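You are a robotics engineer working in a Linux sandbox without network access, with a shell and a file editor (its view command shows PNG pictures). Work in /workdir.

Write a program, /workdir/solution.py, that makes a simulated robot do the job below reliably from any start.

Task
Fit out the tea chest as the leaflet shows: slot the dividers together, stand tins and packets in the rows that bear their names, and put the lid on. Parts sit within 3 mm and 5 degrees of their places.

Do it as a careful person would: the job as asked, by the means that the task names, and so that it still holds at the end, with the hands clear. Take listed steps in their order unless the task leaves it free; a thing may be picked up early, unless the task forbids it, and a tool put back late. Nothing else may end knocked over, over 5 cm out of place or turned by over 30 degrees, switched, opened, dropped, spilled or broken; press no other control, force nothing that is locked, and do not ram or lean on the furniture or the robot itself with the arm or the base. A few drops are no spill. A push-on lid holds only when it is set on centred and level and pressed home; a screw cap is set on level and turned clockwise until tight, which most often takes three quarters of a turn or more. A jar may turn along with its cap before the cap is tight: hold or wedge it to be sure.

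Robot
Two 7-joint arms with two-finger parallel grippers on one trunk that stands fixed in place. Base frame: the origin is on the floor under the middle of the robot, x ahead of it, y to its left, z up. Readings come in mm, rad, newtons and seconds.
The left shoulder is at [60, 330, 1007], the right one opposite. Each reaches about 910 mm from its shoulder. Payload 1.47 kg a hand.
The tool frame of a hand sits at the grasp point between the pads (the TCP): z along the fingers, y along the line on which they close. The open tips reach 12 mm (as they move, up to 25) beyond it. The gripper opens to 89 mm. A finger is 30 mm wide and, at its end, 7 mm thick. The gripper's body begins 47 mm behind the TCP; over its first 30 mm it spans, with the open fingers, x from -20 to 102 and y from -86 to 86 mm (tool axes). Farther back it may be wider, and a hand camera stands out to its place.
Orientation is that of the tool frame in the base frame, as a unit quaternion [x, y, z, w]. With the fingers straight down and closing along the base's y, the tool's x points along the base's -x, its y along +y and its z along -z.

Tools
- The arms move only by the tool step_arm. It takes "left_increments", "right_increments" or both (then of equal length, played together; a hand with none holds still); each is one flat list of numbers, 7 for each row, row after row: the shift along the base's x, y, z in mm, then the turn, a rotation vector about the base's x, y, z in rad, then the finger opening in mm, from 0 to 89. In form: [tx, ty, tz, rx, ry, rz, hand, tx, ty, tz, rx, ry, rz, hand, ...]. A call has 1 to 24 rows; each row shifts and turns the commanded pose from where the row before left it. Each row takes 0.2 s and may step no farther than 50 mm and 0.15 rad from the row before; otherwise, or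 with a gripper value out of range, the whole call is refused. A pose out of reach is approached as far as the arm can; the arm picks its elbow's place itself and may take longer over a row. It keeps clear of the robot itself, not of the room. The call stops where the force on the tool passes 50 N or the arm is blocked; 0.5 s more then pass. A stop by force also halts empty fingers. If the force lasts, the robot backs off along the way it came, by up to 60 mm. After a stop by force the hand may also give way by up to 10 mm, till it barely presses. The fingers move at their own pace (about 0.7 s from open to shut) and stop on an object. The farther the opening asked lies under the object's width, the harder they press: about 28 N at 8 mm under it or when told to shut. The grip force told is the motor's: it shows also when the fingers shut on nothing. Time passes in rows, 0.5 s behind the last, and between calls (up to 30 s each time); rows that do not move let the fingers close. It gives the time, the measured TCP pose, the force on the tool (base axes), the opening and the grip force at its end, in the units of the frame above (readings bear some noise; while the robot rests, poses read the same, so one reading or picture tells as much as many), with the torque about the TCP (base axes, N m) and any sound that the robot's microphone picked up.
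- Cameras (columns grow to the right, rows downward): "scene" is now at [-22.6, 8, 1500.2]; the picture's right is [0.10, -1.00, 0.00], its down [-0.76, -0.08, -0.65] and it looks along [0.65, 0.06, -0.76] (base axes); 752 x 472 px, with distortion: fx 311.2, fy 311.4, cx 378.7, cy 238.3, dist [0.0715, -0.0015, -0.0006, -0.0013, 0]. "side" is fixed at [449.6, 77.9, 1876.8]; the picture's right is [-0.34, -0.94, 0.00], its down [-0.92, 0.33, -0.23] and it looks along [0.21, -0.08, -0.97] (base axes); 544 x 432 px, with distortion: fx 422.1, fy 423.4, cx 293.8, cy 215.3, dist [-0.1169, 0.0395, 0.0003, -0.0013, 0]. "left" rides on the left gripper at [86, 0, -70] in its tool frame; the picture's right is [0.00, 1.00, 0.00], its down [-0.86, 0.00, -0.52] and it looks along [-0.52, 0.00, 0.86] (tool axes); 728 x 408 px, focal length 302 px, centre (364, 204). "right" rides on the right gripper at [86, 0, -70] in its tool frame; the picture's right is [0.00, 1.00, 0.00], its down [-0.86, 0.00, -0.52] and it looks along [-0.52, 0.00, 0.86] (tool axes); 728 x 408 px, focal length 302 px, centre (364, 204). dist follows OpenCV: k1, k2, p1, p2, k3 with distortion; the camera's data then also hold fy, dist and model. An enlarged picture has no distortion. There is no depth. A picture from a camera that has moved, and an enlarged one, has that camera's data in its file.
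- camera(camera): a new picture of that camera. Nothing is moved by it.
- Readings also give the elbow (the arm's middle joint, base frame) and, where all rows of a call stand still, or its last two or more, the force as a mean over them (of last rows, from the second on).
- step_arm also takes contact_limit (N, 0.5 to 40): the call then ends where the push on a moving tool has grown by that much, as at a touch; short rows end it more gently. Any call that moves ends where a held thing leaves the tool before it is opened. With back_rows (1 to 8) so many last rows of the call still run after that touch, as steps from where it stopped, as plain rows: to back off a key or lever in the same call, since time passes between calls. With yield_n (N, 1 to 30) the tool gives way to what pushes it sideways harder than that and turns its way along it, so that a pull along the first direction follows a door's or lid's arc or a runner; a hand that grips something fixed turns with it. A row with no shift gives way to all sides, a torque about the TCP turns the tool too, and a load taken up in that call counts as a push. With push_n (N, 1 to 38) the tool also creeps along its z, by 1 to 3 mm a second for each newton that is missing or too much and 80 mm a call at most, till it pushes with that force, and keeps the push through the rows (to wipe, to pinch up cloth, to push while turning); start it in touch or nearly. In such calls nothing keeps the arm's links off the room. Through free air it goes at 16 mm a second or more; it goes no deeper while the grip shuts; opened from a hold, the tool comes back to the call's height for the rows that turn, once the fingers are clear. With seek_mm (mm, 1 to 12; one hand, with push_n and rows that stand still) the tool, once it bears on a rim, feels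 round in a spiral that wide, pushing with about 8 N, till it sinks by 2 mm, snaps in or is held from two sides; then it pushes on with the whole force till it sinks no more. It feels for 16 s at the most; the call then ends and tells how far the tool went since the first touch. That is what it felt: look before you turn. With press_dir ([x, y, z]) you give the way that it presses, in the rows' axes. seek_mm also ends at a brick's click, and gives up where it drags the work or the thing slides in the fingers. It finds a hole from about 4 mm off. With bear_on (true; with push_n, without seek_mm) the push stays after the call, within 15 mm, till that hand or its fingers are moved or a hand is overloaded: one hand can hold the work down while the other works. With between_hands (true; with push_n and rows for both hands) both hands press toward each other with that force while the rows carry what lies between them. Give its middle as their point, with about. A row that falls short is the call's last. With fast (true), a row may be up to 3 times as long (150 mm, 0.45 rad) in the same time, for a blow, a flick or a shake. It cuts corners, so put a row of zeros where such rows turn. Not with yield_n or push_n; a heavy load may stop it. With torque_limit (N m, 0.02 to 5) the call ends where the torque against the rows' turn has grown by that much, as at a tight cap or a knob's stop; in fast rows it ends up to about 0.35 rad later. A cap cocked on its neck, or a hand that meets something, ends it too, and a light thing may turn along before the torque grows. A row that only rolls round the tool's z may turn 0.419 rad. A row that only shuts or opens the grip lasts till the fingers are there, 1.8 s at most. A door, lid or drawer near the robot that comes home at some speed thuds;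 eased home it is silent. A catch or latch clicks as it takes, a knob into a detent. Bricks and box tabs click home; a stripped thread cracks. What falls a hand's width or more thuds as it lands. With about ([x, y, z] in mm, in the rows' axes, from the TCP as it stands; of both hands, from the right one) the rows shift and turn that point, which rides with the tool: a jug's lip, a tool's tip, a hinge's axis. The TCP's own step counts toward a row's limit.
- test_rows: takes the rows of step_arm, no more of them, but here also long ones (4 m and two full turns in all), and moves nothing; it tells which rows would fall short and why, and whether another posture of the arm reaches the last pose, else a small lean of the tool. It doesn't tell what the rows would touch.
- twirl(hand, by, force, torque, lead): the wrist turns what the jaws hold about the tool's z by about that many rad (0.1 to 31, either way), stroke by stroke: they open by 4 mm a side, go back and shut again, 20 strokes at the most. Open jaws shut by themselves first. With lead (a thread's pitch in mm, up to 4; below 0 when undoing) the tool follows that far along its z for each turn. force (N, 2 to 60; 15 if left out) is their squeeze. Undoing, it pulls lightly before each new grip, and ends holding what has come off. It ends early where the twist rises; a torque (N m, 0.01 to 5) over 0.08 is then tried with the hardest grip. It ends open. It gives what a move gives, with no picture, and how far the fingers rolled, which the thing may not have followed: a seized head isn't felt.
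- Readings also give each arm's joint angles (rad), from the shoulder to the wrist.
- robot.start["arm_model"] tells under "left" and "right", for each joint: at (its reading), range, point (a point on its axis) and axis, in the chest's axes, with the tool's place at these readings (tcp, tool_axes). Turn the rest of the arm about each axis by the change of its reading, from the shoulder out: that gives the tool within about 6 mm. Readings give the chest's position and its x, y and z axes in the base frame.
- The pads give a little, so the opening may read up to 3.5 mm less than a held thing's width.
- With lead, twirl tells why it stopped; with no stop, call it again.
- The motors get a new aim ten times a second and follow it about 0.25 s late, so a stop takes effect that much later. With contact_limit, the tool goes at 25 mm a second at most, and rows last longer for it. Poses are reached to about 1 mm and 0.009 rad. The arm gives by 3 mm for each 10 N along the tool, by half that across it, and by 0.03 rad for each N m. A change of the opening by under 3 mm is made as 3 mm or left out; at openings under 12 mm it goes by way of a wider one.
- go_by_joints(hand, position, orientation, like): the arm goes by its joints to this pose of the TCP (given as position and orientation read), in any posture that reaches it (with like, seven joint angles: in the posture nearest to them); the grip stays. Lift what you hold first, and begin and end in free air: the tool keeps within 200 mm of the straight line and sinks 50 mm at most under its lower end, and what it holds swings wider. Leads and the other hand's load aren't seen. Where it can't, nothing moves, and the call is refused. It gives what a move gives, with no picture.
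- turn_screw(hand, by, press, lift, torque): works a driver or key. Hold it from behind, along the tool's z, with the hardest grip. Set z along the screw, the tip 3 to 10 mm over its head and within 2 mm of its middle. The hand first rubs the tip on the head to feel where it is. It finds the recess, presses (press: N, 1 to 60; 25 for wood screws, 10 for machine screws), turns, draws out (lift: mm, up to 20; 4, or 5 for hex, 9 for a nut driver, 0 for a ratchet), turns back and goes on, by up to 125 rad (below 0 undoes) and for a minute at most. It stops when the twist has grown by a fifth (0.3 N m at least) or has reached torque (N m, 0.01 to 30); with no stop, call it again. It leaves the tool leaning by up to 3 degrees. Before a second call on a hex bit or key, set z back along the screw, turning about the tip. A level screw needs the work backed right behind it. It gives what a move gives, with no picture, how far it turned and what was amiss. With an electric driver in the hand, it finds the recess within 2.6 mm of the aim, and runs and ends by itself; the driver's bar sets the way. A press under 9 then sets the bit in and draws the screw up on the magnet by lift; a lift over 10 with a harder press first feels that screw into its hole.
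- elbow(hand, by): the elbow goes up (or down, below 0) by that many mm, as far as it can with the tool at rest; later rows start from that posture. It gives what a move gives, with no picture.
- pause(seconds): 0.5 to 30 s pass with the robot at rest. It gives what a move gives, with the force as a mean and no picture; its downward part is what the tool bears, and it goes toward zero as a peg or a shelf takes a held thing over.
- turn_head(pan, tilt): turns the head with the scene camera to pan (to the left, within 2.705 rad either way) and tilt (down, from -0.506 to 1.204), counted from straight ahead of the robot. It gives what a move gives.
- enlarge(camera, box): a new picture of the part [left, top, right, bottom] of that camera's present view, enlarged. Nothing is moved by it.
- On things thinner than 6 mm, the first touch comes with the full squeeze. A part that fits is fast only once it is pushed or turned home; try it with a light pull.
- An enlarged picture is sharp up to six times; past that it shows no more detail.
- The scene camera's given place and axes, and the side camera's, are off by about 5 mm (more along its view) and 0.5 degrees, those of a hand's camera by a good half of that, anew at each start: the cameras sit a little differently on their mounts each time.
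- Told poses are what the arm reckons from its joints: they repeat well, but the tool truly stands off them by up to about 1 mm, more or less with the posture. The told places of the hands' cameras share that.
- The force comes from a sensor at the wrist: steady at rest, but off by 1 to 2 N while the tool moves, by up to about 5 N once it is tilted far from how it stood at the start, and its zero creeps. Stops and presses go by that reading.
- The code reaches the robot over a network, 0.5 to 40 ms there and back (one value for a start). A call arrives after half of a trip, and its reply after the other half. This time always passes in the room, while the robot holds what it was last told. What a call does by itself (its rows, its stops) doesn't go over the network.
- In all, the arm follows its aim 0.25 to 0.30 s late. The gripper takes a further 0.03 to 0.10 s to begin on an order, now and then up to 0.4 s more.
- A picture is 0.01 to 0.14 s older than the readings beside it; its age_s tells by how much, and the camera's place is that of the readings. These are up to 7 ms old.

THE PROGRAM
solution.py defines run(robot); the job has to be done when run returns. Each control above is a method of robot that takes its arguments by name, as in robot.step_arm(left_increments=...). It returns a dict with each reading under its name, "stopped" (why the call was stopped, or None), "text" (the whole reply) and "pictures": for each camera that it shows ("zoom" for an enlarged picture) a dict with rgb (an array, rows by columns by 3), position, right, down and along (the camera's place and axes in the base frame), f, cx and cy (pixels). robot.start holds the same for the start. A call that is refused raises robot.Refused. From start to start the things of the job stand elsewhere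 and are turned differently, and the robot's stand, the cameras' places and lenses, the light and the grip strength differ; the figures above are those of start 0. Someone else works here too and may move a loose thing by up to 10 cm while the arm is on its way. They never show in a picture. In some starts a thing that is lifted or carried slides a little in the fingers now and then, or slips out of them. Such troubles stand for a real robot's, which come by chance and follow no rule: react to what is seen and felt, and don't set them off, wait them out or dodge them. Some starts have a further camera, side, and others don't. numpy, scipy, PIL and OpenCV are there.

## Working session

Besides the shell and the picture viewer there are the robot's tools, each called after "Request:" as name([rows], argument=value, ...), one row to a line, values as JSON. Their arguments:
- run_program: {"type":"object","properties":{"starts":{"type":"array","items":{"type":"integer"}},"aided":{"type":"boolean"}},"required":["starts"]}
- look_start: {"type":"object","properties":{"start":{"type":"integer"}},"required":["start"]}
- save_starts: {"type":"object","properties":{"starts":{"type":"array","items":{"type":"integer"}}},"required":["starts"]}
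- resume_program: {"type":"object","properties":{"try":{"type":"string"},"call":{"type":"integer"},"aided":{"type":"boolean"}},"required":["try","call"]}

Start 0 reads:
time_s: 0.0
left_position: [474.4, 130.2, 1054.4]
left_orientation: [0.0, 1.0, 0.0, 0.0]
left_wrist_force: [0.0, 0.0, 0.0]
left_moment: [0.0, 0.0, 0.0]
left_opening: 88.7
left_grasp_force: 0.1
left_joint angles: [0.501, -0.066, -0.051, 1.866, -0.003, 1.344, -2.69]
left_elbow: [90.2, 316.9, 1302.9]
right_position: [398.6, -235.7, 1064.7]
right_orientation: [0.001, 1.0, -0.001, 0.001]
right_wrist_force: [0.0, 0.0, 0.0]
right_moment: [0.0, 0.0, 0.0]
right_opening: 88.7
right_grasp_force: 0.0
right_joint angles: [1.326, -0.672, -0.757, 2.155, -0.445, 1.515, -2.426]
right_elbow: [57.9, -487.1, 1260.1]
chest position: [0.0, -0.0, 1006.9]
chest axes: [[1.0, -0.0004, 0.0], [0.0004, 1.0, 0.0], [0.0, 0.0, 1.0]]
head pan, tilt: [0.099, 0.862]
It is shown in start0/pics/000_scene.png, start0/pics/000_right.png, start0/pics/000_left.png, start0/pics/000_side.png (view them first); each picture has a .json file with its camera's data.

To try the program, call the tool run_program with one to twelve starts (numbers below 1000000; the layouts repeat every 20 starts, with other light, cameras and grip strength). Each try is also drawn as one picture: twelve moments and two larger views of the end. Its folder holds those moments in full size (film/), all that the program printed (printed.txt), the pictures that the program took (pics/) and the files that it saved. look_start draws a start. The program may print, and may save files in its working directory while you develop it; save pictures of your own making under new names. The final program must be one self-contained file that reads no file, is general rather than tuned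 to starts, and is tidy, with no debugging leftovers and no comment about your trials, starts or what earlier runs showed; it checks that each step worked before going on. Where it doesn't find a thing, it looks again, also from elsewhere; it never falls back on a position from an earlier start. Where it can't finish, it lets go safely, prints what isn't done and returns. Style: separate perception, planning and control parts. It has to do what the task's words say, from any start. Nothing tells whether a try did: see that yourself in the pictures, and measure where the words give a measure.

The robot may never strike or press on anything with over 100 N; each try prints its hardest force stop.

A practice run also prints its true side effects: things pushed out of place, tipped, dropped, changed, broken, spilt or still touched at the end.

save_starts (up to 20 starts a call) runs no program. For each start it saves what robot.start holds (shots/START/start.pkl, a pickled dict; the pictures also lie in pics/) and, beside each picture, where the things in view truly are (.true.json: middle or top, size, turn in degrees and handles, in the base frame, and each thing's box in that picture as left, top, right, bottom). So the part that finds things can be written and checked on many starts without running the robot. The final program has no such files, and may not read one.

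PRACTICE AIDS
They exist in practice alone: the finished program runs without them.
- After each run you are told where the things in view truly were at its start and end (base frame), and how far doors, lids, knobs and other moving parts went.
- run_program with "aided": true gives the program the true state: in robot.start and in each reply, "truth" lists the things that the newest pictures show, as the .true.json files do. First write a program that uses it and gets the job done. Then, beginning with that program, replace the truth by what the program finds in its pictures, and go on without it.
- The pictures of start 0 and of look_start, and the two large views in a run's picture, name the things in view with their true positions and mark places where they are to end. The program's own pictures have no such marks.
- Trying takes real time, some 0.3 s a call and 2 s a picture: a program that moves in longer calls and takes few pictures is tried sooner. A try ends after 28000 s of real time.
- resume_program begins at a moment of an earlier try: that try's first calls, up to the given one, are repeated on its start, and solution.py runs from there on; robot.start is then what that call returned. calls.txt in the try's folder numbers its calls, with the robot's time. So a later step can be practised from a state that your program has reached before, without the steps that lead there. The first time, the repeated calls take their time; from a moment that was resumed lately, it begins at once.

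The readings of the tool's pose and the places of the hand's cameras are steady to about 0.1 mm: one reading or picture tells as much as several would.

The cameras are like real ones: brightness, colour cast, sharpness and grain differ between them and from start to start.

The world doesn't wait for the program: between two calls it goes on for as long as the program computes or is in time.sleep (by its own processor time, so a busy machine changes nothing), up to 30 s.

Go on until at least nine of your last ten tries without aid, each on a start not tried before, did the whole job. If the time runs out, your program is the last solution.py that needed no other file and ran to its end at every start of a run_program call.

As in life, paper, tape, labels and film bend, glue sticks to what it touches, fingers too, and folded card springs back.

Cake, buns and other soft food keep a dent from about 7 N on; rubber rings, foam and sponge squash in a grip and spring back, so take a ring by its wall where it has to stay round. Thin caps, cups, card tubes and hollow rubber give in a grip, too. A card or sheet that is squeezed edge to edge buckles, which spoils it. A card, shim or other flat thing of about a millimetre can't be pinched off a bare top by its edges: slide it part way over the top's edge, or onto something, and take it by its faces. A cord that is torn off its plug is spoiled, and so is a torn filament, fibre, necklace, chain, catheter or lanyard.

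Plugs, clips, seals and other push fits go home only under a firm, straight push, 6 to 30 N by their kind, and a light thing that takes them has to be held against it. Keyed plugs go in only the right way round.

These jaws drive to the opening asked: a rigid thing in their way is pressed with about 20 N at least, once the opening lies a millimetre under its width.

```bash
cd /workdir; ls -laR . | head -60; nproc; free -g; python3 -V; python3 -c "import cv2, scipy, numpy; print(cv2.__version__, scipy.__version__, numpy.__version__)"; pip list 2>/dev/null | head -60
```

```text
.:
total 16
drwxr-xr-x  4 agent agent 4096 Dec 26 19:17 .
drwxr-xr-x 22 root  root  4096 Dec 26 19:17 ..
drwxr-xr-x  2 agent agent 4096 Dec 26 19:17 pics
drwxr-xr-x  3 agent agent 4096 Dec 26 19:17 start0

./pics:
total 8
drwxr-xr-x 2 agent agent 4096 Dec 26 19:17 .
drwxr-xr-x 4 agent agent 4096 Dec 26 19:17 ..

./start0:
total 12
drwxr-xr-x 3 agent agent 4096 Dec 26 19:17 .
drwxr-xr-x 4 agent agent 4096 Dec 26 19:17 ..
drwxr-xr-x 2 agent agent 4096 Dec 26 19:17 pics

./start0/pics:
total 1532
drwxr-xr-x 2 agent agent   4096 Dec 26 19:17 .
drwxr-xr-x 3 agent agent   4096 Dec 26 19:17 ..
-rw-r--r-- 1 agent agent    193 Jan  1  1970 000_left.json
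-rw-r--r-- 1 agent agent 373540 Jan  1  1970 000_left.png
-rw-r--r-- 1 agent agent    196 Jan  1  1970 000_right.json
-rw-r--r-- 1 agent agent 344148 Jan  1  1970 000_right.png
-rw-r--r-- 1 agent agent    271 Jan  1  1970 000_scene.json
-rw-r--r-- 1 agent agent 480934 Jan  1  1970 000_scene.png
-rw-r--r-- 1 agent agent    271 Jan  1  1970 000_side.json
-rw-r--r-- 1 agent agent 333352 Jan  1  1970 000_side.png
2
               total        used        free      shared  buff/cache   available
Mem:               3           0           3           0           0           3
Swap:              0           0           0
Python 3.13.15
4.12.0 1.16.1 2.3.5
```

View /workdir/start0/pics/000_scene.png

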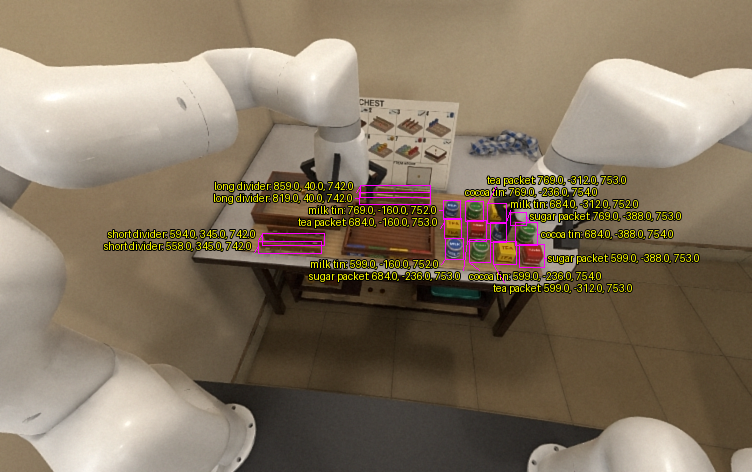

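View /workdir/start0/pics/000_right.png

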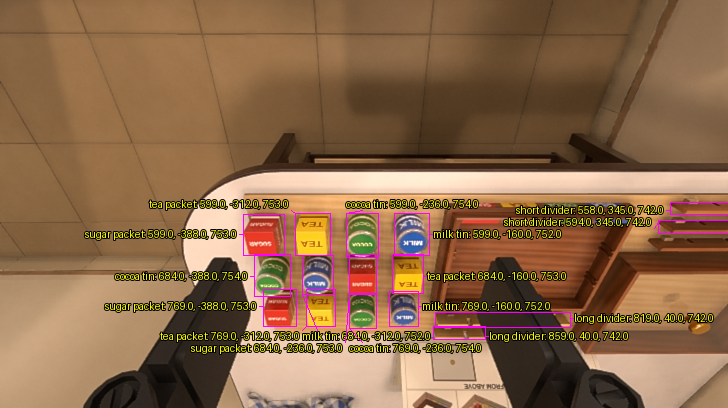

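View /workdir/start0/pics/000_left.png

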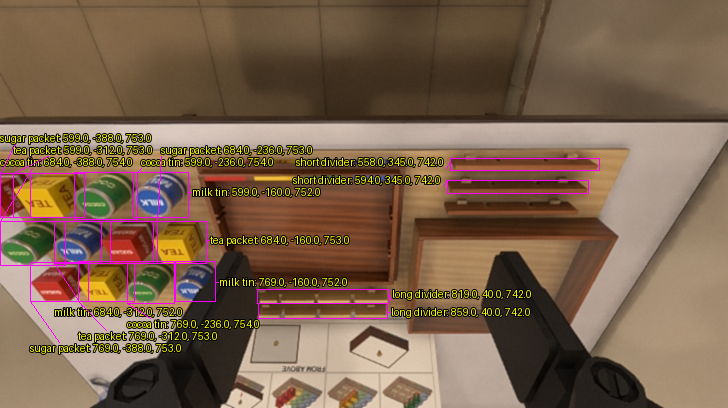

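View /workdir/start0/pics/000_side.png

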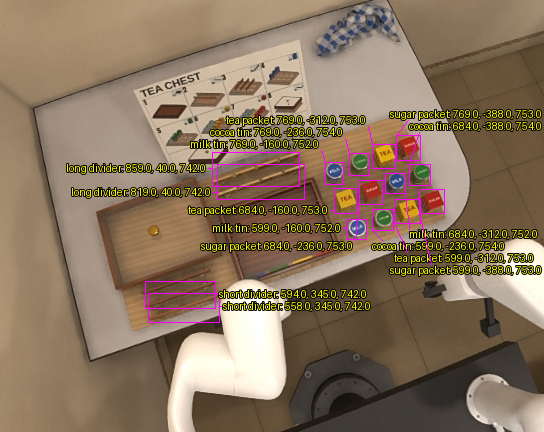

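Request:
save_starts(starts=[0,1,2,3,4,5,6,7,8,9,10,11,12,13,14,15,16,17,18,19])

```text
shots/0: start.pkl, pics/000_scene.true.json, pics/000_right.true.json, pics/000_left.true.json, pics/000_side.true.json
shots/1: start.pkl, pics/000_scene.true.json, pics/000_right.true.json, pics/000_left.true.json, pics/000_side.true.json
shots/2: start.pkl, pics/000_scene.true.json, pics/000_right.true.json, pics/000_left.true.json, pics/000_side.true.json
shots/3: start.pkl, pics/000_scene.true.json, pics/000_right.true.json, pics/000_left.true.json, pics/000_side.true.json
shots/4: start.pkl, pics/000_scene.true.json, pics/000_right.true.json, pics/000_left.true.json, pics/000_side.true.json
shots/5: start.pkl, pics/000_scene.true.json, pics/000_right.true.json, pics/000_left.true.json, pics/000_side.true.json
shots/6: start.pkl, pics/000_scene.true.json, pics/000_right.true.json, pics/000_left.true.json, pics/000_side.true.json
shots/7: start.pkl, pics/000_scene.true.json, pics/000_right.true.json, pics/000_left.true.json, pics/000_side.true.json
shots/8: start.pkl, pics/000_scene.true.json, pics/000_right.true.json, pics/000_left.true.json, pics/000_side.true.json
shots/9: start.pkl, pics/000_scene.true.json, pics/000_right.true.json, pics/000_left.true.json, pics/000_side.true.json
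shots/10: start.pkl, pics/000_scene.true.json, pics/000_right.true.json, pics/000_left.true.json, pics/000_side.true.json
shots/11: start.pkl, pics/000_scene.true.json, pics/000_right.true.json, pics/000_left.true.json, pics/000_side.true.json
shots/12: start.pkl, pics/000_scene.true.json, pics/000_right.true.json, pics/000_left.true.json, pics/000_side.true.json
shots/13: start.pkl, pics/000_scene.true.json, pics/000_right.true.json, pics/000_left.true.json, pics/000_side.true.json
shots/14: start.pkl, pics/000_scene.true.json, pics/000_right.true.json, pics/000_left.true.json, pics/000_side.true.json
shots/15: start.pkl, pics/000_scene.true.json, pics/000_right.true.json, pics/000_left.true.json, pics/000_side.true.json
shots/16: start.pkl, pics/000_scene.true.json, pics/000_right.true.json, pics/000_left.true.json, pics/000_side.true.json
shots/17: start.pkl, pics/000_scene.true.json, pics/000_right.true.json, pics/000_left.true.json, pics/000_side.true.json
shots/18: start.pkl, pics/000_scene.true.json, pics/000_right.true.json, pics/000_left.true.json, pics/000_side.true.json
shots/19: start.pkl, pics/000_scene.true.json, pics/000_right.true.json, pics/000_left.true.json, pics/000_side.true.json
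```

```bash
cd /workdir; cat start0/pics/*.json; ls shots shots/0 shots/0/pics; cat shots/0/pics/*scene.true.json
```

```text
{"position": [387.9, 130.0, 1124.5], "right": [-0.0012, 1.0, 0.0007], "down": [0.8563, 0.0007, 0.5165], "along": [0.5165, 0.0012, -0.8563], "f": 301.9, "cx": 364.0, "cy": 204.0, "age_s": 0.091}{"position": [312.6, -234.9, 1133.8], "right": [0.0007, 1.0, -0.0008], "down": [0.8552, -0.0001, 0.5182], "along": [0.5182, -0.0011, -0.8552], "f": 301.9, "cx": 364.0, "cy": 204.0, "age_s": 0.099}{"position": [-22.6, 8.0, 1500.2], "right": [0.099, -0.9951, 0.0], "down": [-0.756, -0.0752, -0.6502], "along": [0.647, 0.0644, -0.7597], "f": 311.2, "cx": 378.7, "cy": 238.3, "fy": 311.4, "dist": [0.0715, -0.0015, -0.0006, -0.0013, 0], "model": "radial", "age_s": 0.099}{"position": [449.6, 77.9, 1876.8], "right": [-0.3384, -0.941, 0.0], "down": [-0.9165, 0.3296, -0.2266], "along": [0.2132, -0.0767, -0.974], "f": 422.1, "cx": 293.8, "cy": 215.3, "fy": 423.4, "dist": [-0.1169, 0.0395, 0.0003, -0.0013, 0], "model": "radial", "age_s": 0.1}shots:
0
1
10
11
12
13
14
15
16
17
18
19
2
3
4
5
6
7
8
9

shots/0:
pics
start.pkl

shots/0/pics:
000_left.json
000_left.png
000_left.true.json
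000_right.json
000_right.png
000_right.true.json
000_scene.json
000_scene.png
000_scene.true.json
000_side.json
000_side.png
000_side.true.json
{"time_s": 0.0, "things": [{"name": "milk tin", "centre": [769.0, -160.0, 752.0], "size": [47.0, 47.0, 48.0], "yaw": -90.0, "tilt": 0, "foot_top_z": [728.0, 776.0], "box": [443, 200, 460, 219]}, {"name": "milk tin", "centre": [684.0, -312.0, 752.0], "size": [47.0, 47.0, 48.0], "yaw": -90.0, "tilt": 0, "foot_top_z": [728.0, 776.0], "box": [490, 222, 506, 242]}, {"name": "milk tin", "centre": [599.0, -160.0, 752.0], "size": [47.0, 47.0, 48.0], "yaw": -90.0, "tilt": 0, "foot_top_z": [728.0, 776.0], "box": [445, 238, 463, 259]}, {"name": "cocoa tin", "centre": [769.0, -236.0, 754.0], "size": [47.0, 47.0, 52.0], "yaw": -90.0, "tilt": 0, "foot_top_z": [728.0, 780.0], "box": [465, 201, 483, 221]}, {"name": "cocoa tin", "centre": [684.0, -388.0, 754.0], "size": [47.0, 47.0, 52.0], "yaw": -90.0, "tilt": 0, "foot_top_z": [728.0, 780.0], "box": [515, 222, 537, 245]}, {"name": "cocoa tin", "centre": [599.0, -236.0, 754.0], "size": [47.0, 47.0, 52.0], "yaw": -90.0, "tilt": 0, "foot_top_z": [728.0, 780.0], "box": [469, 239, 490, 262]}, {"name": "tea packet", "centre": [769.0, -312.0, 753.0], "size": [44.0, 44.0, 50.0], "yaw": -90.0, "tilt": 0, "foot_top_z": [728.0, 778.0], "box": [487, 203, 506, 223]}, {"name": "tea packet", "centre": [684.0, -160.0, 753.0], "size": [44.0, 44.0, 50.0], "yaw": -90.0, "tilt": 0, "foot_top_z": [728.0, 778.0], "box": [444, 218, 461, 238]}, {"name": "tea packet", "centre": [599.0, -312.0, 753.0], "size": [44.0, 44.0, 50.0], "yaw": -90.0, "tilt": 0, "foot_top_z": [728.0, 778.0], "box": [493, 241, 516, 264]}, {"name": "sugar packet", "centre": [769.0, -388.0, 753.0], "size": [44.0, 44.0, 50.0], "yaw": -90.0, "tilt":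 0, "foot_top_z": [728.0, 778.0], "box": [510, 212, 526, 225]}, {"name": "sugar packet", "centre": [684.0, -236.0, 753.0], "size": [44.0, 44.0, 50.0], "yaw": -90.0, "tilt": 0, "foot_top_z": [728.0, 778.0], "box": [467, 220, 486, 241]}, {"name": "sugar packet", "centre": [599.0, -388.0, 753.0], "size": [44.0, 44.0, 50.0], "yaw": -90.0, "tilt": 0, "foot_top_z": [728.0, 778.0], "box": [519, 244, 544, 267]}, {"name": "long divider", "centre": [819.0, 40.0, 742.0], "size": [257.0, 6.0, 28.0], "yaw": -90.0, "tilt": 0, "foot_top_z": [728.0, 756.0], "box": [359, 192, 430, 204]}, {"name": "long divider", "centre": [859.0, 40.0, 742.0], "size": [257.0, 6.0, 28.0], "yaw": -90.0, "tilt": 0, "foot_top_z": [728.0, 756.0], "box": [360, 185, 430, 197]}, {"name": "short divider", "centre": [558.0, 345.0, 742.0], "size": [190.0, 6.0, 28.0], "yaw": -90.0, "tilt": 0, "foot_top_z": [728.0, 756.0], "box": [258, 241, 321, 253]}, {"name": "short divider", "centre": [594.0, 345.0, 742.0], "size": [190.0, 6.0, 28.0], "yaw": -90.0, "tilt": 0, "foot_top_z": [728.0, 756.0], "box": [262, 233, 324, 245]}]}
```

```bash
cd /workdir; python3 -c "
import json,glob,pickle
for s in range(20):
    T={}
    for f in glob.glob(f'shots/{s}/pics/*.true.json'):
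        for t in json.load(open(f))['things']:
            T[(t['name'],tuple(t['centre']))]=t
    print('---',s)
    for k,t in sorted(T.items()):
        if s<3 or 'tin' not in k[0] and 'packet' not in k[0]:
            print({a:b for a,b in t.items() if a!='box'})
"
python3 -c "
import pickle
d=pickle.load(open('/workdir/shots/0/start.pkl','rb'))
for k,v in d.items():
    if k!='pictures': print(k,v)
for k,v in d['pictures'].items(): print(k,{a:(b if a!='rgb' else b.shape) for a,b in v.items()})
"
```

```text
--- 0
{'name': 'cocoa tin', 'centre': [599.0, -236.0, 754.0], 'size': [47.0, 47.0, 52.0], 'yaw': -90.0, 'tilt': 0, 'foot_top_z': [728.0, 780.0]}
{'name': 'cocoa tin', 'centre': [684.0, -388.0, 754.0], 'size': [47.0, 47.0, 52.0], 'yaw': -90.0, 'tilt': 0, 'foot_top_z': [728.0, 780.0]}
{'name': 'cocoa tin', 'centre': [769.0, -236.0, 754.0], 'size': [47.0, 47.0, 52.0], 'yaw': -90.0, 'tilt': 0, 'foot_top_z': [728.0, 780.0]}
{'name': 'long divider', 'centre': [819.0, 40.0, 742.0], 'size': [257.0, 6.0, 28.0], 'yaw': -90.0, 'tilt': 0, 'foot_top_z': [728.0, 756.0]}
{'name': 'long divider', 'centre': [859.0, 40.0, 742.0], 'size': [257.0, 6.0, 28.0], 'yaw': -90.0, 'tilt': 0, 'foot_top_z': [728.0, 756.0]}
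{'name': 'milk tin', 'centre': [599.0, -160.0, 752.0], 'size': [47.0, 47.0, 48.0], 'yaw': -90.0, 'tilt': 0, 'foot_top_z': [728.0, 776.0]}
{'name': 'milk tin', 'centre': [684.0, -312.0, 752.0], 'size': [47.0, 47.0, 48.0], 'yaw': -90.0, 'tilt': 0, 'foot_top_z': [728.0, 776.0]}
{'name': 'milk tin', 'centre': [769.0, -160.0, 752.0], 'size': [47.0, 47.0, 48.0], 'yaw': -90.0, 'tilt': 0, 'foot_top_z': [728.0, 776.0]}
{'name': 'short divider', 'centre': [558.0, 345.0, 742.0], 'size': [190.0, 6.0, 28.0], 'yaw': -90.0, 'tilt': 0, 'foot_top_z': [728.0, 756.0]}
{'name': 'short divider', 'centre': [594.0, 345.0, 742.0], 'size': [190.0, 6.0, 28.0], 'yaw': -90.0, 'tilt': 0, 'foot_top_z': [728.0, 756.0]}
{'name': 'sugar packet', 'centre': [599.0, -388.0, 753.0], 'size': [44.0, 44.0, 50.0], 'yaw': -90.0, 'tilt': 0, 'foot_top_z': [728.0, 778.0]}
{'name': 'sugar packet', 'centre': [684.0, -236.0, 753.0], 'size': [44.0, 44.0, 50.0], 'yaw': -90.0, 'tilt': 0, 'foot_top_z': [728.0, 778.0]}
{'name': 'sugar packet', 'centre': [769.0, -388.0, 753.0], 'size': [44.0, 44.0, 50.0], 'yaw': -90.0, 'tilt': 0, 'foot_top_z': [728.0, 778.0]}
{'name': 'tea packet', 'centre': [599.0, -312.0, 753.0], 'size': [44.0, 44.0, 50.0], 'yaw': -90.0, 'tilt': 0, 'foot_top_z': [728.0, 778.0]}
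{'name': 'tea packet', 'centre': [684.0, -160.0, 753.0], 'size': [44.0, 44.0, 50.0], 'yaw': -90.0, 'tilt': 0, 'foot_top_z': [728.0, 778.0]}
{'name': 'tea packet', 'centre': [769.0, -312.0, 753.0], 'size': [44.0, 44.0, 50.0], 'yaw': -90.0, 'tilt': 0, 'foot_top_z': [728.0, 778.0]}
--- 1
{'name': 'cocoa tin', 'centre': [599.0, -236.0, 754.0], 'size': [47.0, 47.0, 52.0], 'yaw': -90.0, 'tilt': 0, 'foot_top_z': [728.0, 780.0]}
{'name': 'cocoa tin', 'centre': [684.0, -388.0, 754.0], 'size': [47.0, 47.0, 52.0], 'yaw': -90.0, 'tilt': 0, 'foot_top_z': [728.0, 780.0]}
{'name': 'cocoa tin', 'centre': [769.0, -236.0, 754.0], 'size': [47.0, 47.0, 52.0], 'yaw': -90.0, 'tilt': 0, 'foot_top_z': [728.0, 780.0]}
{'name': 'long divider', 'centre': [819.0, 40.0, 742.0], 'size': [257.0, 6.0, 28.0], 'yaw': -90.0, 'tilt': 0, 'foot_top_z': [728.0, 756.0]}
{'name': 'long divider', 'centre': [859.0, 40.0, 742.0], 'size': [257.0, 6.0, 28.0], 'yaw': -90.0, 'tilt': 0, 'foot_top_z': [728.0, 756.0]}
{'name': 'milk tin', 'centre': [599.0, -160.0, 752.0], 'size': [47.0, 47.0, 48.0], 'yaw': -90.0, 'tilt': 0, 'foot_top_z': [728.0, 776.0]}
{'name': 'milk tin', 'centre': [684.0, -312.0, 752.0], 'size': [47.0, 47.0, 48.0], 'yaw': -90.0, 'tilt': 0, 'foot_top_z': [728.0, 776.0]}
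{'name': 'milk tin', 'centre': [769.0, -160.0, 752.0], 'size': [47.0, 47.0, 48.0], 'yaw': -90.0, 'tilt': 0, 'foot_top_z': [728.0, 776.0]}
{'name': 'short divider', 'centre': [558.0, 345.0, 742.0], 'size': [190.0, 6.0, 28.0], 'yaw': -90.0, 'tilt': 0, 'foot_top_z': [728.0, 756.0]}
{'name': 'short divider', 'centre': [594.0, 345.0, 742.0], 'size': [190.0, 6.0, 28.0], 'yaw': -90.0, 'tilt': 0, 'foot_top_z': [728.0, 756.0]}
{'name': 'sugar packet', 'centre': [599.0, -388.0, 753.0], 'size': [44.0, 44.0, 50.0], 'yaw': -90.0, 'tilt': 0, 'foot_top_z': [728.0, 778.0]}
{'name': 'sugar packet', 'centre': [684.0, -236.0, 753.0], 'size': [44.0, 44.0, 50.0], 'yaw': -90.0, 'tilt': 0, 'foot_top_z': [728.0, 778.0]}
{'name': 'sugar packet', 'centre': [769.0, -388.0, 753.0], 'size': [44.0, 44.0, 50.0], 'yaw': -90.0, 'tilt': 0, 'foot_top_z': [728.0, 778.0]}
{'name': 'tea packet', 'centre': [599.0, -312.0, 753.0], 'size': [44.0, 44.0, 50.0], 'yaw': -90.0, 'tilt': 0, 'foot_top_z': [728.0, 778.0]}
{'name': 'tea packet', 'centre': [684.0, -160.0, 753.0], 'size': [44.0, 44.0, 50.0], 'yaw': -90.0, 'tilt': 0, 'foot_top_z': [728.0, 778.0]}
{'name': 'tea packet', 'centre': [769.0, -312.0, 753.0], 'size': [44.0, 44.0, 50.0], 'yaw': -90.0, 'tilt': 0, 'foot_top_z': [728.0, 778.0]}
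--- 2
{'name': 'cocoa tin', 'centre': [599.0, -236.0, 754.0], 'size': [47.0, 47.0, 52.0], 'yaw': -90.0, 'tilt': 0, 'foot_top_z': [728.0, 780.0]}
{'name': 'cocoa tin', 'centre': [684.0, -388.0, 754.0], 'size': [47.0, 47.0, 52.0], 'yaw': -90.0, 'tilt': 0, 'foot_top_z': [728.0, 780.0]}
{'name': 'cocoa tin', 'centre': [769.0, -236.0, 754.0], 'size': [47.0, 47.0, 52.0], 'yaw': -90.0, 'tilt': 0, 'foot_top_z': [728.0, 780.0]}
{'name': 'long divider', 'centre': [819.0, 40.0, 742.0], 'size': [257.0, 6.0, 28.0], 'yaw': -90.0, 'tilt': 0, 'foot_top_z': [728.0, 756.0]}
{'name': 'long divider', 'centre': [859.0, 40.0, 742.0], 'size': [257.0, 6.0, 28.0], 'yaw': -90.0, 'tilt': 0, 'foot_top_z': [728.0, 756.0]}
{'name': 'milk tin', 'centre': [599.0, -160.0, 752.0], 'size': [47.0, 47.0, 48.0], 'yaw': -90.0, 'tilt': 0, 'foot_top_z': [728.0, 776.0]}
{'name': 'milk tin', 'centre': [684.0, -312.0, 752.0], 'size': [47.0, 47.0, 48.0], 'yaw': -90.0, 'tilt': 0, 'foot_top_z': [728.0, 776.0]}
{'name': 'milk tin', 'centre': [769.0, -160.0, 752.0], 'size': [47.0, 47.0, 48.0], 'yaw': -90.0, 'tilt': 0, 'foot_top_z': [728.0, 776.0]}
{'name': 'short divider', 'centre': [558.0, 345.0, 742.0], 'size': [190.0, 6.0, 28.0], 'yaw': -90.0, 'tilt': 0, 'foot_top_z': [728.0, 756.0]}
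{'name': 'short divider', 'centre': [594.0, 345.0, 742.0], 'size': [190.0, 6.0, 28.0], 'yaw': -90.0, 'tilt': 0, 'foot_top_z': [728.0, 756.0]}
{'name': 'sugar packet', 'centre': [599.0, -388.0, 753.0], 'size': [44.0, 44.0, 50.0], 'yaw': -90.0, 'tilt': 0, 'foot_top_z': [728.0, 778.0]}
{'name': 'sugar packet', 'centre': [684.0, -236.0, 753.0], 'size': [44.0, 44.0, 50.0], 'yaw': -90.0, 'tilt': 0, 'foot_top_z': [728.0, 778.0]}
{'name': 'sugar packet', 'centre': [769.0, -388.0, 753.0], 'size': [44.0, 44.0, 50.0], 'yaw': -90.0, 'tilt': 0, 'foot_top_z': [728.0, 778.0]}
{'name': 'tea packet', 'centre': [599.0, -312.0, 753.0], 'size': [44.0, 44.0, 50.0], 'yaw': -90.0, 'tilt': 0, 'foot_top_z': [728.0, 778.0]}
{'name': 'tea packet', 'centre': [684.0, -160.0, 753.0], 'size': [44.0, 44.0, 50.0], 'yaw': -90.0, 'tilt': 0, 'foot_top_z': [728.0, 778.0]}
{'name': 'tea packet', 'centre': [769.0, -312.0, 753.0], 'size': [44.0, 44.0, 50.0], 'yaw': -90.0, 'tilt': 0, 'foot_top_z': [728.0, 778.0]}
--- 3
{'name': 'long divider', 'centre': [819.0, 40.0, 742.0], 'size': [257.0, 6.0, 28.0], 'yaw': -90.0, 'tilt': 0, 'foot_top_z': [728.0, 756.0]}
{'name': 'long divider', 'centre': [859.0, 40.0, 742.0], 'size': [257.0, 6.0, 28.0], 'yaw': -90.0, 'tilt': 0, 'foot_top_z': [728.0, 756.0]}
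{'name': 'short divider', 'centre': [558.0, 345.0, 742.0], 'size': [190.0, 6.0, 28.0], 'yaw': -90.0, 'tilt': 0, 'foot_top_z': [728.0, 756.0]}
{'name': 'short divider', 'centre': [594.0, 345.0, 742.0], 'size': [190.0, 6.0, 28.0], 'yaw': -90.0, 'tilt': 0, 'foot_top_z': [728.0, 756.0]}
--- 4
{'name': 'long divider', 'centre': [819.0, 40.0, 742.0], 'size': [257.0, 6.0, 28.0], 'yaw': -90.0, 'tilt': 0, 'foot_top_z': [728.0, 756.0]}
{'name': 'long divider', 'centre': [859.0, 40.0, 742.0], 'size': [257.0, 6.0, 28.0], 'yaw': -90.0, 'tilt': 0, 'foot_top_z': [728.0, 756.0]}
{'name': 'short divider', 'centre': [558.0, 345.0, 742.0], 'size': [190.0, 6.0, 28.0], 'yaw': -90.0, 'tilt': 0, 'foot_top_z': [728.0, 756.0]}
{'name': 'short divider', 'centre': [594.0, 345.0, 742.0], 'size': [190.0, 6.0, 28.0], 'yaw': -90.0, 'tilt': 0, 'foot_top_z': [728.0, 756.0]}
--- 5
{'name': 'long divider', 'centre': [819.0, 40.0, 742.0], 'size': [257.0, 6.0, 28.0], 'yaw': -90.0, 'tilt': 0, 'foot_top_z': [728.0, 756.0]}
{'name': 'long divider', 'centre': [859.0, 40.0, 742.0], 'size': [257.0, 6.0, 28.0], 'yaw': -90.0, 'tilt': 0, 'foot_top_z': [728.0, 756.0]}
{'name': 'short divider', 'centre': [558.0, 345.0, 742.0], 'size': [190.0, 6.0, 28.0], 'yaw': -90.0, 'tilt': 0, 'foot_top_z': [728.0, 756.0]}
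{'name': 'short divider', 'centre': [594.0, 345.0, 742.0], 'size': [190.0, 6.0, 28.0], 'yaw': -90.0, 'tilt': 0, 'foot_top_z': [728.0, 756.0]}
--- 6
{'name': 'long divider', 'centre': [819.0, 40.0, 742.0], 'size': [257.0, 6.0, 28.0], 'yaw': -90.0, 'tilt': 0, 'foot_top_z': [728.0, 756.0]}
{'name': 'long divider', 'centre': [859.0, 40.0, 742.0], 'size': [257.0, 6.0, 28.0], 'yaw': -90.0, 'tilt': 0, 'foot_top_z': [728.0, 756.0]}
{'name': 'short divider', 'centre': [558.0, 345.0, 742.0], 'size': [190.0, 6.0, 28.0], 'yaw': -90.0, 'tilt': 0, 'foot_top_z': [728.0, 756.0]}
{'name': 'short divider', 'centre': [594.0, 345.0, 742.0], 'size': [190.0, 6.0, 28.0], 'yaw': -90.0, 'tilt': 0, 'foot_top_z': [728.0, 756.0]}
--- 7
{'name': 'long divider', 'centre': [819.0, 40.0, 742.0], 'size': [257.0, 6.0, 28.0], 'yaw': -90.0, 'tilt': 0, 'foot_top_z': [728.0, 756.0]}
{'name': 'long divider', 'centre': [859.0, 40.0, 742.0], 'size': [257.0, 6.0, 28.0], 'yaw': -90.0, 'tilt': 0, 'foot_top_z': [728.0, 756.0]}
{'name': 'short divider', 'centre': [558.0, 345.0, 742.0], 'size': [190.0, 6.0, 28.0], 'yaw': -90.0, 'tilt': 0, 'foot_top_z': [728.0, 756.0]}
{'name': 'short divider', 'centre': [594.0, 345.0, 742.0], 'size': [190.0, 6.0, 28.0], 'yaw': -90.0, 'tilt': 0, 'foot_top_z': [728.0, 756.0]}
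--- 8
{'name': 'long divider', 'centre': [819.0, 40.0, 742.0], 'size': [257.0, 6.0, 28.0], 'yaw': -90.0, 'tilt': 0, 'foot_top_z': [728.0, 756.0]}
{'name': 'long divider', 'centre': [859.0, 40.0, 742.0], 'size': [257.0, 6.0, 28.0], 'yaw': -90.0, 'tilt': 0, 'foot_top_z': [728.0, 756.0]}
{'name': 'short divider', 'centre': [558.0, 345.0, 742.0], 'size': [190.0, 6.0, 28.0], 'yaw': -90.0, 'tilt': 0, 'foot_top_z': [728.0, 756.0]}
{'name': 'short divider', 'centre': [594.0, 345.0, 742.0], 'size': [190.0, 6.0, 28.0], 'yaw': -90.0, 'tilt': 0, 'foot_top_z': [728.0, 756.0]}
--- 9
{'name': 'long divider', 'centre': [819.0, 40.0, 742.0], 'size': [257.0, 6.0, 28.0], 'yaw': -90.0, 'tilt': 0, 'foot_top_z': [728.0, 756.0]}
{'name': 'long divider', 'centre': [859.0, 40.0, 742.0], 'size': [257.0, 6.0, 28.0], 'yaw': -90.0, 'tilt': 0, 'foot_top_z': [728.0, 756.0]}
{'name': 'short divider', 'centre': [558.0, 345.0, 742.0], 'size': [190.0, 6.0, 28.0], 'yaw': -90.0, 'tilt': 0, 'foot_top_z': [728.0, 756.0]}
{'name': 'short divider', 'centre': [594.0, 345.0, 742.0], 'size': [190.0, 6.0, 28.0], 'yaw': -90.0, 'tilt': 0, 'foot_top_z': [728.0, 756.0]}
--- 10
{'name': 'long divider', 'centre': [819.0, 40.0, 742.0], 'size': [257.0, 6.0, 28.0], 'yaw': -90.0, 'tilt': 0, 'foot_top_z': [728.0, 756.0]}
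{'name': 'long divider', 'centre': [859.0, 40.0, 742.0], 'size': [257.0, 6.0, 28.0], 'yaw': -90.0, 'tilt': 0, 'foot_top_z': [728.0, 756.0]}
{'name': 'short divider', 'centre': [558.0, 345.0, 742.0], 'size': [190.0, 6.0, 28.0], 'yaw': -90.0, 'tilt': 0, 'foot_top_z': [728.0, 756.0]}
{'name': 'short divider', 'centre': [594.0, 345.0, 742.0], 'size': [190.0, 6.0, 28.0], 'yaw': -90.0, 'tilt': 0, 'foot_top_z': [728.0, 756.0]}
--- 11
{'name': 'long divider', 'centre': [819.0, 40.0, 742.0], 'size': [257.0, 6.0, 28.0], 'yaw': -90.0, 'tilt': 0, 'foot_top_z': [728.0, 756.0]}
{'name': 'long divider', 'centre': [859.0, 40.0, 742.0], 'size': [257.0, 6.0, 28.0], 'yaw': -90.0, 'tilt': 0, 'foot_top_z': [728.0, 756.0]}
{'name': 'short divider', 'centre': [558.0, 345.0, 742.0], 'size': [190.0, 6.0, 28.0], 'yaw': -90.0, 'tilt': 0, 'foot_top_z': [728.0, 756.0]}
{'name': 'short divider', 'centre': [594.0, 345.0, 742.0], 'size': [190.0, 6.0, 28.0], 'yaw': -90.0, 'tilt': 0, 'foot_top_z': [728.0, 756.0]}
--- 12
{'name': 'long divider', 'centre': [819.0, 40.0, 742.0], 'size': [257.0, 6.0, 28.0], 'yaw': -90.0, 'tilt': 0, 'foot_top_z': [728.0, 756.0]}
{'name': 'long divider', 'centre': [859.0, 40.0, 742.0], 'size': [257.0, 6.0, 28.0], 'yaw': -90.0, 'tilt': 0, 'foot_top_z': [728.0, 756.0]}
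{'name': 'short divider', 'centre': [558.0, 345.0, 742.0], 'size': [190.0, 6.0, 28.0], 'yaw': -90.0, 'tilt': 0, 'foot_top_z': [728.0, 756.0]}
{'name': 'short divider', 'centre': [594.0, 345.0, 742.0], 'size': [190.0, 6.0, 28.0], 'yaw': -90.0, 'tilt': 0, 'foot_top_z': [728.0, 756.0]}
--- 13
{'name': 'long divider', 'centre': [819.0, 40.0, 742.0], 'size': [257.0, 6.0, 28.0], 'yaw': -90.0, 'tilt': 0, 'foot_top_z': [728.0, 756.0]}
{'name': 'long divider', 'centre': [859.0, 40.0, 742.0], 'size': [257.0, 6.0, 28.0], 'yaw': -90.0, 'tilt': 0, 'foot_top_z': [728.0, 756.0]}
{'name': 'short divider', 'centre': [558.0, 345.0, 742.0], 'size': [190.0, 6.0, 28.0], 'yaw': -90.0, 'tilt': 0, 'foot_top_z': [728.0, 756.0]}
{'name': 'short divider', 'centre': [594.0, 345.0, 742.0], 'size': [190.0, 6.0, 28.0], 'yaw': -90.0, 'tilt': 0, 'foot_top_z': [728.0, 756.0]}
--- 14
{'name': 'long divider', 'centre': [819.0, 40.0, 742.0], 'size': [257.0, 6.0, 28.0], 'yaw': -90.0, 'tilt': 0, 'foot_top_z': [728.0, 756.0]}
{'name': 'long divider', 'centre': [859.0, 40.0, 742.0], 'size': [257.0, 6.0, 28.0], 'yaw': -90.0, 'tilt': 0, 'foot_top_z': [728.0, 756.0]}
{'name': 'short divider', 'centre': [558.0, 345.0, 742.0], 'size': [190.0, 6.0, 28.0], 'yaw': -90.0, 'tilt': 0, 'foot_top_z': [728.0, 756.0]}
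{'name': 'short divider', 'centre': [594.0, 345.0, 742.0], 'size': [190.0, 6.0, 28.0], 'yaw': -90.0, 'tilt': 0, 'foot_top_z': [728.0, 756.0]}
--- 15
{'name': 'long divider', 'centre': [819.0, 40.0, 742.0], 'size': [257.0, 6.0, 28.0], 'yaw': -90.0, 'tilt': 0, 'foot_top_z': [728.0, 756.0]}
{'name': 'long divider', 'centre': [859.0, 40.0, 742.0], 'size': [257.0, 6.0, 28.0], 'yaw': -90.0, 'tilt': 0, 'foot_top_z': [728.0, 756.0]}
{'name': 'short divider', 'centre': [558.0, 345.0, 742.0], 'size': [190.0, 6.0, 28.0], 'yaw': -90.0, 'tilt': 0, 'foot_top_z': [728.0, 756.0]}
{'name': 'short divider', 'centre': [594.0, 345.0, 742.0], 'size': [190.0, 6.0, 28.0], 'yaw': -90.0, 'tilt': 0, 'foot_top_z': [728.0, 756.0]}
--- 16
{'name': 'long divider', 'centre': [819.0, 40.0, 742.0], 'size': [257.0, 6.0, 28.0], 'yaw': -90.0, 'tilt': 0, 'foot_top_z': [728.0, 756.0]}
{'name': 'long divider', 'centre': [859.0, 40.0, 742.0], 'size': [257.0, 6.0, 28.0], 'yaw': -90.0, 'tilt': 0, 'foot_top_z': [728.0, 756.0]}
{'name': 'short divider', 'centre': [558.0, 345.0, 742.0], 'size': [190.0, 6.0, 28.0], 'yaw': -90.0, 'tilt': 0, 'foot_top_z': [728.0, 756.0]}
{'name': 'short divider', 'centre': [594.0, 345.0, 742.0], 'size': [190.0, 6.0, 28.0], 'yaw': -90.0, 'tilt': 0, 'foot_top_z': [728.0, 756.0]}
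--- 17
{'name': 'long divider', 'centre': [819.0, 40.0, 742.0], 'size': [257.0, 6.0, 28.0], 'yaw': -90.0, 'tilt': 0, 'foot_top_z': [728.0, 756.0]}
{'name': 'long divider', 'centre': [859.0, 40.0, 742.0], 'size': [257.0, 6.0, 28.0], 'yaw': -90.0, 'tilt': 0, 'foot_top_z': [728.0, 756.0]}
{'name': 'short divider', 'centre': [558.0, 345.0, 742.0], 'size': [190.0, 6.0, 28.0], 'yaw': -90.0, 'tilt': 0, 'foot_top_z': [728.0, 756.0]}
{'name': 'short divider', 'centre': [594.0, 345.0, 742.0], 'size': [190.0, 6.0, 28.0], 'yaw': -90.0, 'tilt': 0, 'foot_top_z': [728.0, 756.0]}
--- 18
{'name': 'long divider', 'centre': [819.0, 40.0, 742.0], 'size': [257.0, 6.0, 28.0], 'yaw': -90.0, 'tilt': 0, 'foot_top_z': [728.0, 756.0]}
{'name': 'long divider', 'centre': [859.0, 40.0, 742.0], 'size': [257.0, 6.0, 28.0], 'yaw': -90.0, 'tilt': 0, 'foot_top_z': [728.0, 756.0]}
{'name': 'short divider', 'centre': [558.0, 345.0, 742.0], 'size': [190.0, 6.0, 28.0], 'yaw': -90.0, 'tilt': 0, 'foot_top_z': [728.0, 756.0]}
{'name': 'short divider', 'centre': [594.0, 345.0, 742.0], 'size': [190.0, 6.0, 28.0], 'yaw': -90.0, 'tilt': 0, 'foot_top_z': [728.0, 756.0]}
--- 19
{'name': 'long divider', 'centre': [819.0, 40.0, 742.0], 'size': [257.0, 6.0, 28.0], 'yaw': -90.0, 'tilt': 0, 'foot_top_z': [728.0, 756.0]}
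{'name': 'long divider', 'centre': [859.0, 40.0, 742.0], 'size': [257.0, 6.0, 28.0], 'yaw': -90.0, 'tilt': 0, 'foot_top_z': [728.0, 756.0]}
{'name': 'short divider', 'centre': [558.0, 345.0, 742.0], 'size': [190.0, 6.0, 28.0], 'yaw': -90.0, 'tilt': 0, 'foot_top_z': [728.0, 756.0]}
{'name': 'short divider', 'centre': [594.0, 345.0, 742.0], 'size': [190.0, 6.0, 28.0], 'yaw': -90.0, 'tilt': 0, 'foot_top_z': [728.0, 756.0]}
stopped None
text time_s: 0.0
left_position: [474.4, 130.2, 1054.4]
left_orientation: [0.0, 1.0, 0.0, 0.0]
left_wrist_force: [0.0, 0.0, 0.0]
left_moment: [0.0, 0.0, 0.0]
left_opening: 88.7
left_grasp_force: 0.1
left_joint angles: [0.501, -0.066, -0.051, 1.866, -0.003, 1.344, -2.69]
left_elbow: [90.2, 316.9, 1302.9]
right_position: [398.6, -235.7, 1064.7]
right_orientation: [0.001, 1.0, -0.001, 0.001]
right_wrist_force: [0.0, 0.0, 0.0]
right_moment: [0.0, 0.0, 0.0]
right_opening: 88.7
right_grasp_force: 0.0
right_joint angles: [1.326, -0.672, -0.757, 2.155, -0.445, 1.515, -2.426]
right_elbow: [57.9, -487.1, 1260.1]
chest position: [0.0, -0.0, 1006.9]
chest axes: [[1.0, -0.0004, 0.0], [0.0004, 1.0, 0.0], [0.0, 0.0, 1.0]]
head pan, tilt: [0.099, 0.862]
time_s 0.0
left_position [474.4, 130.2, 1054.4]
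left_orientation [0.0, 1.0, 0.0, 0.0]
left_wrist_force [0.0, 0.0, 0.0]
left_moment [0.0, 0.0, 0.0]
left_opening 88.7
left_grasp_force 0.1
left_joint angles [0.501, -0.066, -0.051, 1.866, -0.003, 1.344, -2.69]
left_elbow [90.2, 316.9, 1302.9]
right_position [398.6, -235.7, 1064.7]
right_orientation [0.001, 1.0, -0.001, 0.001]
right_wrist_force [0.0, 0.0, 0.0]
right_moment [0.0, 0.0, 0.0]
right_opening 88.7
right_grasp_force 0.0
right_joint angles [1.326, -0.672, -0.757, 2.155, -0.445, 1.515, -2.426]
right_elbow [57.9, -487.1, 1260.1]
chest position [0.0, -0.0, 1006.9]
chest axes [[1.0, -0.0004, 0.0], [0.0004, 1.0, 0.0], [0.0, 0.0, 1.0]]
head pan, tilt [0.099, 0.862]
arm_model {'left': {'at': [0.50056, -0.06702, -0.04992, 1.86506, -0.00367, 1.34321, -2.68903], 'range': [[-3.05433, 3.05433], [-2.02458, 2.05949], [-3.05433, 3.05433], [-0.05236, 3.15905], [-3.05433, 3.05433], [-1.65806, 3.10669], [-3.05433, 3.05433]], 'point': [[60.0, 330.0, 0.0], [60.0, 330.0, 0.0], [42.8, 339.4, 292.3], [90.0, 316.6, 295.9], [406.0, 163.6, 294.1], [406.0, 163.6, 294.1], [474.4, 130.4, 197.1]], 'axis': [[0.0, 0.0, -1.0], [0.4799, 0.8773, 0.0], [0.0587, -0.0321, -0.9978], [0.4357, 0.9001, -0.0033], [-0.8766, 0.4252, 0.2255], [0.4365, 0.8997, 0.0002], [-0.0003, -0.0001, 1.0]], 'slides': [False, False, False, False, False, False, False], 'tcp': [474.5, 130.4, 47.3], 'tool_axes': [[-1.0, -0.0008, -0.0003], [-0.0008, 1.0, 0.0001], [0.0003, 0.0001, -1.0]]}, 'right': {'at': [1.32575, -0.67195, -0.75712, 2.15531, -0.44436, 1.51564, -2.42566], 'range': [[-3.05433, 3.05433], [-2.02458, 2.05949], [-3.05433, 3.05433], [-0.05236, 3.15905], [-3.05433, 3.05433], [-1.65806, 3.10669], [-3.05433, 3.05433]], 'point': [[60.0, -330.0, 0.0], [60.0, -330.0, 0.0], [15.8, -507.0, 229.3], [58.0, -486.7, 253.0], [340.9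, -285.1, 304.3], [340.9, -285.1, 304.3], [398.4, -235.4, 207.4]], 'axis': [[0.0, 0.0, 1.0], [-0.9701, 0.2426, 0.0], [-0.151, -0.604, 0.7826], [-0.5747, 0.6977, 0.4276], [0.7541, 0.6545, -0.0545], [-0.6556, 0.7551, -0.0019], [0.0017, -0.001, -1.0]], 'slides': [False, False, False, False, False, False, False], 'tcp': [398.7, -235.6, 57.6], 'tool_axes': [[-1.0, 0.001, -0.0017], [0.001, 1.0, -0.001], [0.0017, -0.001, -1.0]]}}
scene {'position': array([ -22.6,    8. , 1500.2]), 'right': array([ 0.099 , -0.9951,  0.    ]), 'down': array([-0.756 , -0.0752, -0.6502]), 'along': array([ 0.647 ,  0.0644, -0.7597]), 'f': 311.2, 'cx': 378.7, 'cy': 238.3, 'fy': 311.4, 'dist': array([ 0.0715, -0.0015, -0.0006, -0.0013,  0.    ]), 'model': 'radial', 'age_s': 0.099, 'rgb': (472, 752, 3)}
right {'position': array([ 312.6, -234.9, 1133.8]), 'right': array([ 7.e-04,  1.e+00, -8.e-04]), 'down': array([ 8.552e-01, -1.000e-04,  5.182e-01]), 'along': array([ 0.5182, -0.0011, -0.8552]), 'f': 301.9, 'cx': 364.0, 'cy': 204.0, 'age_s': 0.099, 'rgb': (408, 728, 3)}
left {'position': array([ 387.9,  130. , 1124.5]), 'right': array([-1.2e-03,  1.0e+00,  7.0e-04]), 'down': array([8.563e-01, 7.000e-04, 5.165e-01]), 'along': array([ 0.5165,  0.0012, -0.8563]), 'f': 301.9, 'cx': 364.0, 'cy': 204.0, 'age_s': 0.091, 'rgb': (408, 728, 3)}
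side {'position': array([ 449.6,   77.9, 1876.8]), 'right': array([-0.3384, -0.941 ,  0.    ]), 'down': array([-0.9165,  0.3296, -0.2266]), 'along': array([ 0.2132, -0.0767, -0.974 ]), 'f': 422.1, 'cx': 293.8, 'cy': 215.3, 'fy': 423.4, 'dist': array([-0.1169,  0.0395,  0.0003, -0.0013,  0.    ]), 'model': 'radial', 'age_s': 0.1, 'rgb': (432, 544, 3)}
```

```bash
cd /workdir; mkdir -p v; python3 -c "
import cv2,numpy as np
for name,cam,cols,sc in (('scene','scene',4,0.66),('side','side',4,0.9)):
  for part in range(2):
    ims=[]
    for s in range(part*10,part*10+10):
        im=cv2.imread(f'shots/{s}/pics/000_{cam}.png')
        im=cv2.resize(im,(620,440)) ; cv2.putText(im,str(s),(5,25),0,1,(0,0,255),2); ims.append(im)
    while len(ims)%3: ims.append(ims[0]*0)
    cv2.imwrite(f'v/{name}{part}.png',np.vstack([np.hstack(ims[i:i+3]) for i in range(0,len(ims),3)]))
"
```

```text
(no output)
```

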